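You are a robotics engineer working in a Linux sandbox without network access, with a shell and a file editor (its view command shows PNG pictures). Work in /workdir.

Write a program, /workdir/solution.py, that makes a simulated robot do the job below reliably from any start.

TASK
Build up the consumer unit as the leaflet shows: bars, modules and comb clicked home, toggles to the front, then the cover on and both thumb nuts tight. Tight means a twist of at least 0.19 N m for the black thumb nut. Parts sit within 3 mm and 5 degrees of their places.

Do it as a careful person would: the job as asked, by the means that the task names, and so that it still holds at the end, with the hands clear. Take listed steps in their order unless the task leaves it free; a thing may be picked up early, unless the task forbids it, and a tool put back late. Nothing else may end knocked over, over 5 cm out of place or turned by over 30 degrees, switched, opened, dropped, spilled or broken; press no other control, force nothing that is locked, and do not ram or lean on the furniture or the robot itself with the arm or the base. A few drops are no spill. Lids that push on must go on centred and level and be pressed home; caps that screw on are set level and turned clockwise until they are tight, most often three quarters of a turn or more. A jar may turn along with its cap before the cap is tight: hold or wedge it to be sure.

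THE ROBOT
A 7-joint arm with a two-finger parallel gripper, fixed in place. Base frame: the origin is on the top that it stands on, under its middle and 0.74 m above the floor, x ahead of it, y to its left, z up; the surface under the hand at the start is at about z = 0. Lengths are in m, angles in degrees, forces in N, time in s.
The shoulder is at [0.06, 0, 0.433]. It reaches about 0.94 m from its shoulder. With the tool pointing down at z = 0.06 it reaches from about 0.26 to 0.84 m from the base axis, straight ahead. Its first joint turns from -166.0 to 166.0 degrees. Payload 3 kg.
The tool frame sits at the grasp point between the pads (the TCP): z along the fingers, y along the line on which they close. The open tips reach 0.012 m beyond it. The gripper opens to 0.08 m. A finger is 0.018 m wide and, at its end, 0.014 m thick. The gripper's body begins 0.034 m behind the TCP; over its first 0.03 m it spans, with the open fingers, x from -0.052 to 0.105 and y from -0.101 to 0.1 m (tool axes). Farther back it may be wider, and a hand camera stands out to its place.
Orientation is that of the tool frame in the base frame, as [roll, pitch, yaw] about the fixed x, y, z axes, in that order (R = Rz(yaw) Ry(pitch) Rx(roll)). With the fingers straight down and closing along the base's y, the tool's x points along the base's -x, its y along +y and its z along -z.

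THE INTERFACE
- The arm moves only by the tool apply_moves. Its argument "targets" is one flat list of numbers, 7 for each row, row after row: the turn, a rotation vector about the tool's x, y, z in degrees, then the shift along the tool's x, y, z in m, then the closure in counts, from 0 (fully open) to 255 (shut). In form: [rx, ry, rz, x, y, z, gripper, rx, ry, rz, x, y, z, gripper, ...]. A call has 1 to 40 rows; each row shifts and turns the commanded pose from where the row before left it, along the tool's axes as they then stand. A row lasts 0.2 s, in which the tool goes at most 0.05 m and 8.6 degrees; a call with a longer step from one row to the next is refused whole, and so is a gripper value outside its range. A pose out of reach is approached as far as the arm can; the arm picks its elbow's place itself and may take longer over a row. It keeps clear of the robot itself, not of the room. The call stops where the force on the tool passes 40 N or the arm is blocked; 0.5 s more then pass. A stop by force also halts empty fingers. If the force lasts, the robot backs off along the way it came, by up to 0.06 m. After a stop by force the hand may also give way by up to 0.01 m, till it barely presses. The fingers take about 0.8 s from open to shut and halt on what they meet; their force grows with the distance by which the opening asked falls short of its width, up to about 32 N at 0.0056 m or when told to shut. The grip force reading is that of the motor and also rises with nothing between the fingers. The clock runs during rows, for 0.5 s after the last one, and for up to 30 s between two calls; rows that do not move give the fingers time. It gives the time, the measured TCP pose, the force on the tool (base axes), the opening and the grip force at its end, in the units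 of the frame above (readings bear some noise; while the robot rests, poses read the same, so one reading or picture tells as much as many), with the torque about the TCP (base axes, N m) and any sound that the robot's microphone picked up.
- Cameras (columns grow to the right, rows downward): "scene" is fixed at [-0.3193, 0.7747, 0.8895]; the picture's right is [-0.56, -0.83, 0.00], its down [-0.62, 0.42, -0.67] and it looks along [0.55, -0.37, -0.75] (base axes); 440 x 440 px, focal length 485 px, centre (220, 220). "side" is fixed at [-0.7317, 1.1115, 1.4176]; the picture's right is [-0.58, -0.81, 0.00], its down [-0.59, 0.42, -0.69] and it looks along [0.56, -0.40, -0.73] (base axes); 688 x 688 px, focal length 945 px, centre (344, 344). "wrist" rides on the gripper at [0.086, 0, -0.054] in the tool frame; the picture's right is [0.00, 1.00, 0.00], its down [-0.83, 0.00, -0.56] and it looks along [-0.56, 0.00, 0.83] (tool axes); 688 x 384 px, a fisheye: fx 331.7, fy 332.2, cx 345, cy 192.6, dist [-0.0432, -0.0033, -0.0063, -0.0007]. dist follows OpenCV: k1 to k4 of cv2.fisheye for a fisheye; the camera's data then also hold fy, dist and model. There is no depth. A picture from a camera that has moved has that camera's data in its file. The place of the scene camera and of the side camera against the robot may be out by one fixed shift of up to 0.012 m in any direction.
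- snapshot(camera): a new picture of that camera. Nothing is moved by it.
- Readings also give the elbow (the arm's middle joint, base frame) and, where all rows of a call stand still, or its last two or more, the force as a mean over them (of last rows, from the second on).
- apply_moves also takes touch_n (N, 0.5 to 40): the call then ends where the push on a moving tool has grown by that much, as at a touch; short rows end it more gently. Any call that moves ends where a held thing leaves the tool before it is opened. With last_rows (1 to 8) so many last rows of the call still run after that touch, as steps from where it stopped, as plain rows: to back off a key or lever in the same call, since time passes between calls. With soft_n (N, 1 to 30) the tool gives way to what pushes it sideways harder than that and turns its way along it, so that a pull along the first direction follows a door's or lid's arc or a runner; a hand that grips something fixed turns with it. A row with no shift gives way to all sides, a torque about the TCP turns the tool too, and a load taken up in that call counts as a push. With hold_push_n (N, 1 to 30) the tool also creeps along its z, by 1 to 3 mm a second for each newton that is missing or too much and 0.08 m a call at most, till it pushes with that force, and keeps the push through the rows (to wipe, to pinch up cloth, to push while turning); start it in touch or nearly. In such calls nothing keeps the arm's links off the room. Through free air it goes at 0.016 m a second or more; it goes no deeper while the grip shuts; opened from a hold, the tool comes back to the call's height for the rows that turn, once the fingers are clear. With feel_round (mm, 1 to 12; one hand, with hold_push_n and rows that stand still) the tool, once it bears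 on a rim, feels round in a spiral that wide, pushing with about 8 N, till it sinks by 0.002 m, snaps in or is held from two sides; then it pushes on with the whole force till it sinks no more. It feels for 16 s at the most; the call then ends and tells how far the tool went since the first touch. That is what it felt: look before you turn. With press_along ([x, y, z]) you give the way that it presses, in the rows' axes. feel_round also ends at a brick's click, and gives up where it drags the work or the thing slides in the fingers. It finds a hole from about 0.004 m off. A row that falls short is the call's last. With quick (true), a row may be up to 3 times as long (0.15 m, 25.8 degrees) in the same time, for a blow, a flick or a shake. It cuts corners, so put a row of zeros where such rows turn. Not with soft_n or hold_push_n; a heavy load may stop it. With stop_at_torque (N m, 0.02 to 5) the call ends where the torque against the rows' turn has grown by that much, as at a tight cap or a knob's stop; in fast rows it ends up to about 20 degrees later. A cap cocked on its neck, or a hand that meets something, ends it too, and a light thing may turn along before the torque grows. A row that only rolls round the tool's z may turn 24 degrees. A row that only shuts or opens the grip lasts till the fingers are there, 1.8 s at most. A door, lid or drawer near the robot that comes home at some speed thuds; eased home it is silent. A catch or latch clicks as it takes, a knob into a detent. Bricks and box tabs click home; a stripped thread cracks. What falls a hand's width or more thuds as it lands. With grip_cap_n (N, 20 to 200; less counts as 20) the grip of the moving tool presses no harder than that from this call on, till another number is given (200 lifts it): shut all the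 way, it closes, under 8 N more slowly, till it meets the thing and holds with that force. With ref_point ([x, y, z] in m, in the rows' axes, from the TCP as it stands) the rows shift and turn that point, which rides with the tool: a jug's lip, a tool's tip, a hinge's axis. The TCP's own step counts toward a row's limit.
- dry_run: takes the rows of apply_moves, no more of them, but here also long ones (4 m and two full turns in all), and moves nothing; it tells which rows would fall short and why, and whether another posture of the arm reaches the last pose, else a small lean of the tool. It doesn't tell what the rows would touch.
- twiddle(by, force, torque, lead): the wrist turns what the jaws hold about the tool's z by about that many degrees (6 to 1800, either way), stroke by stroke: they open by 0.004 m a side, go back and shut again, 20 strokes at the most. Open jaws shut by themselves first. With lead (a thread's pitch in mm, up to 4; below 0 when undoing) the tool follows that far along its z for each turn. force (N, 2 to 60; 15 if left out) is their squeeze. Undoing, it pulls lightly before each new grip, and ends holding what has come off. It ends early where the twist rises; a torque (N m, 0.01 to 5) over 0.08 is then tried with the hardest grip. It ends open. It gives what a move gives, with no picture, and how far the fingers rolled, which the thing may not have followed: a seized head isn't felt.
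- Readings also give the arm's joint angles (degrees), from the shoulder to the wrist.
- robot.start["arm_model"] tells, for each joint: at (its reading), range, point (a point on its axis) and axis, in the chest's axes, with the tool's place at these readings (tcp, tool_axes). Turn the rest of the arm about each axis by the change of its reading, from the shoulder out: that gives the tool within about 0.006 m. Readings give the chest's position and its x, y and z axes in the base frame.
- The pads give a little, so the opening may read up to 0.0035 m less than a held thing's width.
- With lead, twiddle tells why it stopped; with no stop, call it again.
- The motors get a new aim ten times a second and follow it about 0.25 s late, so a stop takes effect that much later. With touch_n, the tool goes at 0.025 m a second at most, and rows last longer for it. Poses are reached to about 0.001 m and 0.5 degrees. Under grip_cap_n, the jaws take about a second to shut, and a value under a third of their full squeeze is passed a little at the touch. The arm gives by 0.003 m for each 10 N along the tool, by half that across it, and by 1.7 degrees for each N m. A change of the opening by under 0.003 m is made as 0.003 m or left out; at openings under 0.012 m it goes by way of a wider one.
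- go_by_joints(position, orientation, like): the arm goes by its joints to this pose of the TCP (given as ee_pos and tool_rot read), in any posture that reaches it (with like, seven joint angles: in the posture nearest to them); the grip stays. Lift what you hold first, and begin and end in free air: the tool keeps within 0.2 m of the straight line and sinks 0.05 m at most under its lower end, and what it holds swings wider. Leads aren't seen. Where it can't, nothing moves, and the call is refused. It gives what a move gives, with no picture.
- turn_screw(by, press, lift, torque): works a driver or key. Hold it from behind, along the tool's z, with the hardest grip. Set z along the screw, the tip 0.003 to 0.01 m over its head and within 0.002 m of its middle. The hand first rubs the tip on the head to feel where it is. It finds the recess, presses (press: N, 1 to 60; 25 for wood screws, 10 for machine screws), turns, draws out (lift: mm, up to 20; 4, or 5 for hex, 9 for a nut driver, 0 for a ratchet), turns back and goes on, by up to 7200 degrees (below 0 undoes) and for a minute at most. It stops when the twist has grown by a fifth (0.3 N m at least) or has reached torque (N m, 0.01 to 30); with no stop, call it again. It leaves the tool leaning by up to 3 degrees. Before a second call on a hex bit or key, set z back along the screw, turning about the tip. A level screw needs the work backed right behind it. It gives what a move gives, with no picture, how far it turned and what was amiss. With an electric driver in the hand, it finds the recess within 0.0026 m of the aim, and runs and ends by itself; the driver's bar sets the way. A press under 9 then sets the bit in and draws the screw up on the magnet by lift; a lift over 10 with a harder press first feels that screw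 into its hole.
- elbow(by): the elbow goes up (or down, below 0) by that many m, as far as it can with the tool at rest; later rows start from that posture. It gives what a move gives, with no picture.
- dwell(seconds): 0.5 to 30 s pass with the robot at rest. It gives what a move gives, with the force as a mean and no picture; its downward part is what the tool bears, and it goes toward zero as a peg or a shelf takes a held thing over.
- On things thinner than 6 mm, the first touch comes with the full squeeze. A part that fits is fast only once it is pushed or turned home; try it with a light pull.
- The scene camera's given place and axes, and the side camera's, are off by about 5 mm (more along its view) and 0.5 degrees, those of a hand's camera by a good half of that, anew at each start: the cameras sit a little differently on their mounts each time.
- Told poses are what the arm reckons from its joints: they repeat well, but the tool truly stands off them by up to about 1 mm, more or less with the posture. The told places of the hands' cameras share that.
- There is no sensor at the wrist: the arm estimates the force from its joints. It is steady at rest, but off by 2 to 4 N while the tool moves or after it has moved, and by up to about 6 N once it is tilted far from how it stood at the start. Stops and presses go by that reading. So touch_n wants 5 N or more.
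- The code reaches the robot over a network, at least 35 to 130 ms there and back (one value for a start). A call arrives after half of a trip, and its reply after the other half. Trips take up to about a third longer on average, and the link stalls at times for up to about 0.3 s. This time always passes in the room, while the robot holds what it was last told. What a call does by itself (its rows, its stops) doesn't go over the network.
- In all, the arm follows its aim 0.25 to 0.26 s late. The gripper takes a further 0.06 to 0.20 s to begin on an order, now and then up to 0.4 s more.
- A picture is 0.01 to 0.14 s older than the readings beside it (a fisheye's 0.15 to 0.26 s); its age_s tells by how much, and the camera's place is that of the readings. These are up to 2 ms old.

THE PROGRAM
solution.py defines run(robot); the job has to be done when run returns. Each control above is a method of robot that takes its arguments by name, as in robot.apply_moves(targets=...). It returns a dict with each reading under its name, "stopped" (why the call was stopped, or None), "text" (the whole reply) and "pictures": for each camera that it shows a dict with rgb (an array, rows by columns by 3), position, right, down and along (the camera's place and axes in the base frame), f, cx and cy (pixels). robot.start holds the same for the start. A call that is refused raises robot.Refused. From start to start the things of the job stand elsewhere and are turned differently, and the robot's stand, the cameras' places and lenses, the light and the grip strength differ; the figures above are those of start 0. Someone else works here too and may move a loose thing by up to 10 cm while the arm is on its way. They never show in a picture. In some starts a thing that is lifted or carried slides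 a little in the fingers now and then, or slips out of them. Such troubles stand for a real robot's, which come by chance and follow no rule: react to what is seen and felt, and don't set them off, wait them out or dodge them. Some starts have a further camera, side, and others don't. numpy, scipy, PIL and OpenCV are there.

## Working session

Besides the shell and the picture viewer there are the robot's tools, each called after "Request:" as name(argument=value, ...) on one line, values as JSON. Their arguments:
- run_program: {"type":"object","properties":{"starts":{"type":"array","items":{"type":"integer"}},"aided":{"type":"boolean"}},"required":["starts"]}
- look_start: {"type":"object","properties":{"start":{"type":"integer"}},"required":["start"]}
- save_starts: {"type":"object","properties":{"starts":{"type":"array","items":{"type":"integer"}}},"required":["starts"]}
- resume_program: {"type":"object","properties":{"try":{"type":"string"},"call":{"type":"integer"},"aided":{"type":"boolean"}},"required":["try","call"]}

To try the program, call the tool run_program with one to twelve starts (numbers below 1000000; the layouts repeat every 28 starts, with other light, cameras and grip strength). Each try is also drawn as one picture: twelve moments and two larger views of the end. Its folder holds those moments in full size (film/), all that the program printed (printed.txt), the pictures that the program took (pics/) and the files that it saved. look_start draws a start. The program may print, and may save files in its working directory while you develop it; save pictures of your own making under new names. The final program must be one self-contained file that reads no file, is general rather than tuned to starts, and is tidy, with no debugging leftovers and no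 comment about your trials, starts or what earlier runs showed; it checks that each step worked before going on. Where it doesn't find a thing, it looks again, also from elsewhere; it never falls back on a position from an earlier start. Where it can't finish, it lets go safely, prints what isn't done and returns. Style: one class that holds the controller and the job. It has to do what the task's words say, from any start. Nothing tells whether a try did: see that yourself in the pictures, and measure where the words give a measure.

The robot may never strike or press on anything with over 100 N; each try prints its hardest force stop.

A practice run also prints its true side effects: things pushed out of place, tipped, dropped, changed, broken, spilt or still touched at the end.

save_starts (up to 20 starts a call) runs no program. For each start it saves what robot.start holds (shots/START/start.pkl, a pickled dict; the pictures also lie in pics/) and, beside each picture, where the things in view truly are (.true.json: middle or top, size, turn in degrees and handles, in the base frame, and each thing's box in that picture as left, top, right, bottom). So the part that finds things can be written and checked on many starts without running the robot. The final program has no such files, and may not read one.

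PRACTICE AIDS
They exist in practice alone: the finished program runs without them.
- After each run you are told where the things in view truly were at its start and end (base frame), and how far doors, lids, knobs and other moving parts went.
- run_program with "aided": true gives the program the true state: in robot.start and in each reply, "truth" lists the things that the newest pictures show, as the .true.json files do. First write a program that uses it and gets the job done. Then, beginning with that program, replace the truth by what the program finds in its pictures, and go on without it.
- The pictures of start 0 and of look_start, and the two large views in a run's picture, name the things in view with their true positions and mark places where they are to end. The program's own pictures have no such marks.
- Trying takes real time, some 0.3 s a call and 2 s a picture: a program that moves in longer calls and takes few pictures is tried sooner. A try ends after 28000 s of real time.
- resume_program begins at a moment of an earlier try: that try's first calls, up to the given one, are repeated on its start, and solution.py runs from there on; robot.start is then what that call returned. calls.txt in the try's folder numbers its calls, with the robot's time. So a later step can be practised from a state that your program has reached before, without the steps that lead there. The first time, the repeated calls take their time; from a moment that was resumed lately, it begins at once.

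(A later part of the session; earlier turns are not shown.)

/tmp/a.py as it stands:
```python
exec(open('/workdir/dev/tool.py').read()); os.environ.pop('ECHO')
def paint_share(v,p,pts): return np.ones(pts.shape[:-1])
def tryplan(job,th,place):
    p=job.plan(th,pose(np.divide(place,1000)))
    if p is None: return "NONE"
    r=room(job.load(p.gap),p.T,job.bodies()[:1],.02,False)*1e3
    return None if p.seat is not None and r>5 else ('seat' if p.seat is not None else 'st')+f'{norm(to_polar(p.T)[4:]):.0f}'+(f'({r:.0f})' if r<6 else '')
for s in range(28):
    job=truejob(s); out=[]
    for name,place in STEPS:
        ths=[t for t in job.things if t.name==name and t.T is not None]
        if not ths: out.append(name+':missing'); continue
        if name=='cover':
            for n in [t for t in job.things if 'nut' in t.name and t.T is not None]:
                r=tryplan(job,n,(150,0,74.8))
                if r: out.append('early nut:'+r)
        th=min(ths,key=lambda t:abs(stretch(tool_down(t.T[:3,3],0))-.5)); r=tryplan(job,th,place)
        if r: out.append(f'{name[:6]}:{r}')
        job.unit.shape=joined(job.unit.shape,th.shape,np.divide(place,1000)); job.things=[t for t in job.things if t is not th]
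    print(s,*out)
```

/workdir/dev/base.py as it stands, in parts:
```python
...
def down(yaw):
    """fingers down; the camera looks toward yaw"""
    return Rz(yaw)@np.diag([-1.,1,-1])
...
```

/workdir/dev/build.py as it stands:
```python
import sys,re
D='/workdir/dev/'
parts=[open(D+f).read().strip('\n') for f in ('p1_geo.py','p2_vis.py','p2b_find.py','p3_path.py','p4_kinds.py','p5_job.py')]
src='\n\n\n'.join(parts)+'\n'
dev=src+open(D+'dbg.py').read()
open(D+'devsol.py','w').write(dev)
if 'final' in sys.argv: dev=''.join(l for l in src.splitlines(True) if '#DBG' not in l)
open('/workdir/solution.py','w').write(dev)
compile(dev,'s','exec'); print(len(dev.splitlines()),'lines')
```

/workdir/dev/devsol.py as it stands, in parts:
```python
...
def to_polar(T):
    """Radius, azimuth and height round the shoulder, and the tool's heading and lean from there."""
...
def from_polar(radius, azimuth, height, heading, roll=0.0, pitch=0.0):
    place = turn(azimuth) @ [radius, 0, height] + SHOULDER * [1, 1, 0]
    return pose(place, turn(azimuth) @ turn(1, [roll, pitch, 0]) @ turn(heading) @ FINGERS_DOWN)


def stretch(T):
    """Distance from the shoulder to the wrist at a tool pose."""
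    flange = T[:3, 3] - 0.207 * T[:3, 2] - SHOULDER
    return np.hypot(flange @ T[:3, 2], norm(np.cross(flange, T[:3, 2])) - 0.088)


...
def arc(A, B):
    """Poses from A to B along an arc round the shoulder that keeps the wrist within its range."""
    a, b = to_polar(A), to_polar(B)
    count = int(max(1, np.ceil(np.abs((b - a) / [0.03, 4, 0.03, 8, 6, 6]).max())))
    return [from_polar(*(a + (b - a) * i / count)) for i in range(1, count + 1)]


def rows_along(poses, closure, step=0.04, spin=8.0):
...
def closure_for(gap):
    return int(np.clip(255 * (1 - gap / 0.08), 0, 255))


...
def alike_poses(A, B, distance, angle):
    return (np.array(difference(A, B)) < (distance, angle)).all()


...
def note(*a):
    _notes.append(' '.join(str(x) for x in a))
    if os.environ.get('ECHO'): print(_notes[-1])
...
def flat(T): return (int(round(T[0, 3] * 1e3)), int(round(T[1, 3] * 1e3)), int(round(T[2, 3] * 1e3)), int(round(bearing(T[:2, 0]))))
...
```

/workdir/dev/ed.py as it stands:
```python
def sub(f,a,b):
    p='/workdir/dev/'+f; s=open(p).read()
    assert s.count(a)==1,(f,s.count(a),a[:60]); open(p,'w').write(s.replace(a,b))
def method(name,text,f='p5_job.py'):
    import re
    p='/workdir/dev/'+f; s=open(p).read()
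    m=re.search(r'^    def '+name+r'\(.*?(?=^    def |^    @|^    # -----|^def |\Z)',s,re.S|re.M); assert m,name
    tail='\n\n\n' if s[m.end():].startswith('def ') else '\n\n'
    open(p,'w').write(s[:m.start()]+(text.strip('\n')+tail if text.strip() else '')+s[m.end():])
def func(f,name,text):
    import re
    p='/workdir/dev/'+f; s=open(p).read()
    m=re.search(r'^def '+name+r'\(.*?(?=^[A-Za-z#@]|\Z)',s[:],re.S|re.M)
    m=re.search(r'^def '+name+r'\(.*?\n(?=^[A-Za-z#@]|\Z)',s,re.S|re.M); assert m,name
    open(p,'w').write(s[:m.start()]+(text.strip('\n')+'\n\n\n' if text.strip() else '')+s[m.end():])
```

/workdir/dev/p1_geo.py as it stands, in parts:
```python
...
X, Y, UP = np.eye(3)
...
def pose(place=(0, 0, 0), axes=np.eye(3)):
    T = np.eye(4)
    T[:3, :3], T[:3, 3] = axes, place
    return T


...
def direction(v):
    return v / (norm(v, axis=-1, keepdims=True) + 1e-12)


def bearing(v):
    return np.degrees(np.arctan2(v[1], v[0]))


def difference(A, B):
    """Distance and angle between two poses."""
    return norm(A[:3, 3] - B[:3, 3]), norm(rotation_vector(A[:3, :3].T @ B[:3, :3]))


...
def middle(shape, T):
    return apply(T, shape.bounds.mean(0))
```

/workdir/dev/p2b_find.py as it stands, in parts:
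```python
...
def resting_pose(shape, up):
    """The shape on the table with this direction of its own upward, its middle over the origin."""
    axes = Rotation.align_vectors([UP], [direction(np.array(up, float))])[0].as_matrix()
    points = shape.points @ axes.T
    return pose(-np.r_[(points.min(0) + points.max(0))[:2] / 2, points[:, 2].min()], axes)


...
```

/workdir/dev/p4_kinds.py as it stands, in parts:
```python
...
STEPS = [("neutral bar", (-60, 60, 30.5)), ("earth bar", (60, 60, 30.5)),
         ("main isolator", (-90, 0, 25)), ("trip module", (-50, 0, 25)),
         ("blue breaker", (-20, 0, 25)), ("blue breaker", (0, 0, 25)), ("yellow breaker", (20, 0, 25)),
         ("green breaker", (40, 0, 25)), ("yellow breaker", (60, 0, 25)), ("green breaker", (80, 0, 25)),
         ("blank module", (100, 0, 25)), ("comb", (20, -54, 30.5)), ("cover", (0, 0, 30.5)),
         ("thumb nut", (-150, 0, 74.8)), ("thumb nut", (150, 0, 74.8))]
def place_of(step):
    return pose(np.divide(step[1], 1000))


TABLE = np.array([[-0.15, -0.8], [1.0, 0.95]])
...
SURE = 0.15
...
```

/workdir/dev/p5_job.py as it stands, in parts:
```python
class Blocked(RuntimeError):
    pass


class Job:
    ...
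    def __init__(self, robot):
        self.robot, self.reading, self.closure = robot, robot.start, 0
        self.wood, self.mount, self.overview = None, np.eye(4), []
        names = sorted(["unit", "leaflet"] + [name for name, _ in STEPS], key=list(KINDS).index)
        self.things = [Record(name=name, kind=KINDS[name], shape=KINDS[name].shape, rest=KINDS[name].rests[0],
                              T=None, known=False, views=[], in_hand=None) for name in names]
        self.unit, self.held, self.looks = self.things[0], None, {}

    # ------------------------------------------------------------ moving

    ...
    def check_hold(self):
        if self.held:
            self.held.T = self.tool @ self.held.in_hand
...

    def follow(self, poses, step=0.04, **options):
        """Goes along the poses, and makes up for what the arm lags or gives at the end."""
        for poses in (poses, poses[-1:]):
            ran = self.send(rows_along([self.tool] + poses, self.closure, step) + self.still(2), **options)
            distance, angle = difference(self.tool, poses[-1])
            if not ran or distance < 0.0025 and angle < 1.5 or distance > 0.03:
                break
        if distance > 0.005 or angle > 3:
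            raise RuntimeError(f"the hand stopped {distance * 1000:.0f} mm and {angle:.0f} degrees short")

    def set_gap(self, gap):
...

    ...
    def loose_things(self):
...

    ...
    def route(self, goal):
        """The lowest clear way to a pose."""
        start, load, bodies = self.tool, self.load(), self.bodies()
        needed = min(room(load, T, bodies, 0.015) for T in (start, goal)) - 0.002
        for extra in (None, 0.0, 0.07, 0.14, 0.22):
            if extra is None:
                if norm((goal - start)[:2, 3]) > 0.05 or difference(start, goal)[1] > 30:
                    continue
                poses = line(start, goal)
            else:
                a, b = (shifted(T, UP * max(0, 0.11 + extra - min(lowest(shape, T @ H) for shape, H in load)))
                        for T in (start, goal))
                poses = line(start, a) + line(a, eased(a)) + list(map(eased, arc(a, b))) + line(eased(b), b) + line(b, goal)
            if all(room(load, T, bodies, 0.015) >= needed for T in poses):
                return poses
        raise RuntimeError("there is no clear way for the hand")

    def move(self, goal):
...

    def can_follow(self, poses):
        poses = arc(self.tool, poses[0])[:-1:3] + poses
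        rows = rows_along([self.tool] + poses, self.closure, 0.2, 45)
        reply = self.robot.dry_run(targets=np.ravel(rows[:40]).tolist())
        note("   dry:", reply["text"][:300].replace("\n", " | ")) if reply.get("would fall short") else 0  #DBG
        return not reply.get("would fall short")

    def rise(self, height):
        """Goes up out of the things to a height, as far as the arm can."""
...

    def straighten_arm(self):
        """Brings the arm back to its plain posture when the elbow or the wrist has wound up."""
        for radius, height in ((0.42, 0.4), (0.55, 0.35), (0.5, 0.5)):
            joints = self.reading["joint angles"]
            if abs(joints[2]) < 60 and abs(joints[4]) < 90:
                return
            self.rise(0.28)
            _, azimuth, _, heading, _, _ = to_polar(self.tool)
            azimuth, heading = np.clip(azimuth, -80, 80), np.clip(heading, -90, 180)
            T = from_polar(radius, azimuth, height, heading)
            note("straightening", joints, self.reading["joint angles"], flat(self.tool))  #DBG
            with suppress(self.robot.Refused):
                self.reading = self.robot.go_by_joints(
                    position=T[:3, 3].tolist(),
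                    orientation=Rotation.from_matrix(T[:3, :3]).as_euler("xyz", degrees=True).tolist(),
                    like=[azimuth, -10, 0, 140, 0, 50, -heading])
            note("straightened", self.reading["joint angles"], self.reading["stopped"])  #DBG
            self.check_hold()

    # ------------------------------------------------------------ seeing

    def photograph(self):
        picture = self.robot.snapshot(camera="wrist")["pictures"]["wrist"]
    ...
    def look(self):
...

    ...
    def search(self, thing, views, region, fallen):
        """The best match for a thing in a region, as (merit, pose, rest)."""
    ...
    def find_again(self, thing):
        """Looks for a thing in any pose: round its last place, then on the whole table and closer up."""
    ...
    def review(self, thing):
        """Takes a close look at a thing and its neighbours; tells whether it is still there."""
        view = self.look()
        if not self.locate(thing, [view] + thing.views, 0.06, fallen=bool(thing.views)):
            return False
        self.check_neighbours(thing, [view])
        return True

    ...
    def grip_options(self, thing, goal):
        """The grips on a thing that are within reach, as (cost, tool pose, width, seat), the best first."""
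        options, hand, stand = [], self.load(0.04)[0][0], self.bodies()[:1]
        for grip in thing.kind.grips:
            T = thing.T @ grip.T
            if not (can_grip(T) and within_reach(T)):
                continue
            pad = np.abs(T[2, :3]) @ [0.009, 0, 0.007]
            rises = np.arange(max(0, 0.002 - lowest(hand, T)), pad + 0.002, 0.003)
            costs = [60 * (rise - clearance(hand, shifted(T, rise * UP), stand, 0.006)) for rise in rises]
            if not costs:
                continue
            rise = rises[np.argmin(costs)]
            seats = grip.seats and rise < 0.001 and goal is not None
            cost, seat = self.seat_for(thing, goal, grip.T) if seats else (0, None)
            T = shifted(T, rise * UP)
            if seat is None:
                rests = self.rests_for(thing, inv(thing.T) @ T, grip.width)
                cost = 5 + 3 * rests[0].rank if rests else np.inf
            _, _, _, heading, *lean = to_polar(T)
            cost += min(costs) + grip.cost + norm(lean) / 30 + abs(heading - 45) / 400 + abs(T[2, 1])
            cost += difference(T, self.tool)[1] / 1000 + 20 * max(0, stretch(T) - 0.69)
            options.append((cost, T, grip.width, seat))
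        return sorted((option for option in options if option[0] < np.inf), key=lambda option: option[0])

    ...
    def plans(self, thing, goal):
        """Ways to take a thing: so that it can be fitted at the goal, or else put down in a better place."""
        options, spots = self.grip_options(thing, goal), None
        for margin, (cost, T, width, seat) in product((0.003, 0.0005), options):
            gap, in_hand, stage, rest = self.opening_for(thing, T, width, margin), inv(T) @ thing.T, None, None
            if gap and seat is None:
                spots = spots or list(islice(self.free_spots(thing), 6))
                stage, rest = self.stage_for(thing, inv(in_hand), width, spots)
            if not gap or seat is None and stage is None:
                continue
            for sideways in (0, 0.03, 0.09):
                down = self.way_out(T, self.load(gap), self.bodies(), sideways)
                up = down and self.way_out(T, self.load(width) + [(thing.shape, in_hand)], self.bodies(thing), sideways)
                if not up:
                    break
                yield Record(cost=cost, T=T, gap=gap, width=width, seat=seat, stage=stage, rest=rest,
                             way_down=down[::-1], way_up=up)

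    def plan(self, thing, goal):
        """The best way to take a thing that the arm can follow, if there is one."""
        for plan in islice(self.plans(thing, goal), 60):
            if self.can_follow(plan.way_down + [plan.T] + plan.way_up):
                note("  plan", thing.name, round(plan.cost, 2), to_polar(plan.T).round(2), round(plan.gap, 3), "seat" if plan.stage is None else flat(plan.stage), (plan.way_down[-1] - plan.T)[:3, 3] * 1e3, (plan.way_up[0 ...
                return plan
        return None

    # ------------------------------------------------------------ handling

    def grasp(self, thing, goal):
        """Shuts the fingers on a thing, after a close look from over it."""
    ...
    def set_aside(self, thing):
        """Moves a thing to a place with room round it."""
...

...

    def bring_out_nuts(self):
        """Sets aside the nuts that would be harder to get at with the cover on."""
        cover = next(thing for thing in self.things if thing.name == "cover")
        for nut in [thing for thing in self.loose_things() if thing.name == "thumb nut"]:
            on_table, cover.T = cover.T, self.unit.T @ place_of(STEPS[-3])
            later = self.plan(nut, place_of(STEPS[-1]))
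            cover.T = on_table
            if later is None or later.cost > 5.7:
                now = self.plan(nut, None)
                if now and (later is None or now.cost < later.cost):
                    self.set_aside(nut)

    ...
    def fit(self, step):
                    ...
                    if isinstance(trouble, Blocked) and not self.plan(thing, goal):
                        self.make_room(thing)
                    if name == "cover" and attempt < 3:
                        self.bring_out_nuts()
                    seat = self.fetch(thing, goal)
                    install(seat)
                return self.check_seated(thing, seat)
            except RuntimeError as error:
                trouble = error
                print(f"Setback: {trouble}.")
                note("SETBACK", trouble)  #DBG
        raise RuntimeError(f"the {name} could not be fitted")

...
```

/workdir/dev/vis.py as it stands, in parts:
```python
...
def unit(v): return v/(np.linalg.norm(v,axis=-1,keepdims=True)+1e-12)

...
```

```bash
cd /workdir; cat > /tmp/e.py <<'E'
exec(open('/workdir/dev/ed.py').read())
J='p5_job.py'
sub(J,"        self.unit, self.held, self.looks = self.things[0], None, {}\n","        self.unit, self.held, self.looks = self.things[0], None, {}\n        self.aim, self.misses = None, []\n")
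method('can_follow','''
    def can_follow(self, poses):
        rows = rows_along([self.tool] + poses, self.closure, 0.2, 45)
        reply = self.robot.dry_run(targets=np.ravel(rows[:40]).tolist())
        note("   dry:", reply["text"][:300].replace("\\n", " | ")) if reply.get("would fall short") else 0  #DBG
        return not reply.get("would fall short")
''')
method('straighten_arm','''
    def straighten_arm(self):
        """Brings the arm back to its plain posture when the elbow or the wrist has wound up."""
        for radius, height, by_joints in ((0.45, 0.25, False), (0.45, 0.38, True), (0.55, 0.45, True)):
            joints = self.reading["joint angles"]
            if abs(joints[2]) < 60 and abs(joints[4]) < 90:
                return
            self.rise(0.17)
            _, azimuth, _, heading, _, _ = to_polar(self.tool)
            azimuth, heading = np.clip(azimuth, -80, 80), np.clip(heading, -90, 180)
            T = from_polar(radius, azimuth, height, heading)
            note("straightening", joints, self.reading["joint angles"], flat(self.tool))  #DBG
            with suppress(Stuck):
                self.move(T)
            if by_joints:
                with suppress(self.robot.Refused):
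                    self.reading = self.robot.go_by_joints(
                        position=T[:3, 3].tolist(), like=[azimuth, -10, 0, 140, 0, 50, -heading],
                        orientation=Rotation.from_matrix(T[:3, :3]).as_euler("xyz", degrees=True).tolist())
                self.check_hold()
            note("straightened", self.reading["joint angles"], self.reading["stopped"])  #DBG
''')
sub(J,'''class Blocked(RuntimeError):
    pass
''','''class Stuck(RuntimeError):
    """The hand does not get to a pose."""


class Blocked(RuntimeError):
    """No grip on a thing is free."""
''')
sub(J,'raise RuntimeError(f"the hand stopped','raise Stuck(f"the hand stopped')
sub(J,'raise RuntimeError("there is no clear way','raise Stuck("there is no clear way')
sub(J,'''            cost += difference(T, self.tool)[1] / 1000 + 20 * max(0, stretch(T) - 0.69)
''','''            cost += 40 * max(0, 0.29 - stretch(T)) + 20 * max(0, stretch(T) - 0.69)
            cost += sum(3 * (T[:3, 2] @ miss[:3, 2] > 0.97) + (T[:3, 0] @ miss[:3, 0] > 0.8)
                        for miss in self.misses if difference(T, miss)[0] < 0.015)
            cost -= self.aim is not None and alike_poses(T, self.aim, 0.008, 4)
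''')
method('plan','''
    def plan(self, thing, goal):
        """The best way to take a thing that the arm can follow, if there is one."""
        for plan in islice(self.plans(thing, goal), 60):
            near = alike_poses(self.tool, plan.above, 0.04, 30)
            way_in = [] if near else arc(self.tool, plan.top)[::-3][::-1]
            if self.can_follow(way_in + plan.way_down + plan.way_up):
                note("  plan", thing.name, round(plan.cost, 2), to_polar(plan.T).round(2), round(plan.gap, 3), "seat" if plan.stage is None else flat(plan.stage), (plan.way_down[-2] - plan.T)[:3, 3] * 1e3, (plan.way_up[0] - plan.T)[:3, 3] * 1e3)  #DBG
                return plan
        return None
''')
sub(J,"way_down=down[::-1], way_up=up)","top=down[2], above=down[1], way_down=[down[1], down[0], T], way_up=up)")
method('grasp','''
    def approach(self, thing, goal):
        """Brings the open hand over a thing and takes a close look; gives the plan for taking it."""
        above = None
        for _ in range(7):
            plan = self.plan(thing, goal)
            if plan is None:
                raise Blocked(f"the hand cannot get at the {thing.name}")
            self.aim = plan.T
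            if above is not None and alike_poses(above, plan.above, 0.012, 16):
                return plan
            self.closure, above = closure_for(plan.gap), plan.above
            self.follow([above] if alike_poses(self.tool, above, 0.04, 30) else self.route(plan.top) + [above])
            if not self.review(thing):
                self.find_again(thing)
                above = None
        raise RuntimeError(f"the {thing.name} does not stay in sight")

    def grasp(self, thing, goal):
        plan = self.approach(thing, goal)
        self.set_gap(plan.gap)
        self.follow(plan.way_down, 0.015, touch_n=12)
        self.set_gap(0)
        if abs(self.gap - plan.width) > 0.004:
            raise RuntimeError(f"the fingers closed to {self.gap * 1000:.0f} mm on the {thing.name}")
        thing.in_hand, thing.width, self.held = inv(self.tool) @ thing.T, self.gap, thing
        thing.in_hand[1, 3], thing.views, self.aim = (inv(plan.T) @ thing.T)[1, 3], [], None
        return plan
''')
method('bring_out_nuts','''
    def bring_out_nuts(self):
        """Sets aside the nuts that could not be taken from above with the cover on."""
        cover = next(thing for thing in self.things if thing.name == "cover")
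        for nut in [thing for thing in self.loose_things() if thing.name == "thumb nut"]:
            on_table, cover.T = cover.T, self.unit.T @ place_of(STEPS[-3])
            later = self.plan(nut, place_of(STEPS[-1]))
            cover.T = on_table
            if (later is None or later.seat is None) and self.plan(nut, None):
                self.set_aside(nut)
''')
sub(J,'''                trouble = error
''','''                trouble = error
                if self.aim is not None:
                    self.misses, self.aim = self.misses + [self.aim], None
''')
method('locate','''
    def locate(self, thing, views, reach=None, fallen=False, sure=SURE):
        """Updates a thing's pose if the views show it, within reach of where it was or anywhere."""
        region = TABLE if reach is None else middle(thing.shape, thing.T)[:2] + [[-reach], [reach]]
        merit, T, rest = self.search(thing, views, region, fallen)
        thing.known = merit > sure
        if thing.known:
            if thing.name == "thumb nut":
                T[:3, :3] = upright(T[:3, 2]).T
            thing.T, thing.rest = T, rest
        return thing.known
''')
sub(J,'''        view = self.look()
        if not self.locate(thing, [view] + thing.views, 0.06, fallen=bool(thing.views)):
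''','''        view, fallen = self.look(), bool(thing.views)
        if not self.locate(thing, [view] + thing.views, 0.06, fallen, SURE if fallen else 2 * SURE):
''')
sub('p2b_find.py',"    axes = Rotation.align_vectors([UP], [direction(np.array(up, float))])[0].as_matrix()\n","    axes = upright(up)\n")
sub('p1_geo.py','''def bearing(v):''','''def upright(v):
    """The least turn that makes a vector point up."""
    return Rotation.align_vectors([UP], [direction(np.array(v, float))])[0].as_matrix()


def bearing(v):''')
E
python3 /tmp/e.py && python3 dev/build.py && time python3 /tmp/a.py
```

```text
1563 lines
0 blank :st15 comb:st45
1 blank :st10
2 earth :st15 blank :st10 early nut:st45(5) thumb :NONE
3 green :st10 blank :st10 comb:st40
4 comb:seat0(1) thumb :st10
5 neutra:st0 blank :st25 comb:st40
6 blank :st40 comb:st35
7 green :st10 comb:st45 early nut:st5
8 thumb :st10
9 blank :st10 thumb :st15
10 blank :st20 comb:st40 early nut:st45 thumb :st15(3) thumb :NONE
11 comb:seat0(-3)
12 comb:seat0(-2)
13 comb:seat0(-11) thumb :st5 thumb :st5
14 comb:seat0(-3) thumb :st10
15 yellow:st10 comb:st45 early nut:seat0(-0) thumb :st5 thumb :st50(5)
16 neutra:st20 blank :st20 comb:st40
17 blank :st10
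18 blank :st20 early nut:seat0(-8) thumb :st25
19 green :st10 blank :st15 comb:st35 early nut:st50(2) thumb :NONE
20 earth :st0 blank :st25 comb:st35 early nut:st5 thumb :st15 thumb :st5
21 yellow:st10 comb:seat0(-8) early nut:st45 thumb :st45(3)
22 comb:seat0(-9) thumb :st10
23 comb:st45 thumb :st15
24 early nut:seat0(4) early nut:st5 thumb :st10 thumb :seat0(4)
25 blank :st10
26 blank :st10 comb:st40
27 blank :st10 comb:st40
real	1m26.423s
user	1m24.938s
sys	0m0.308s
```

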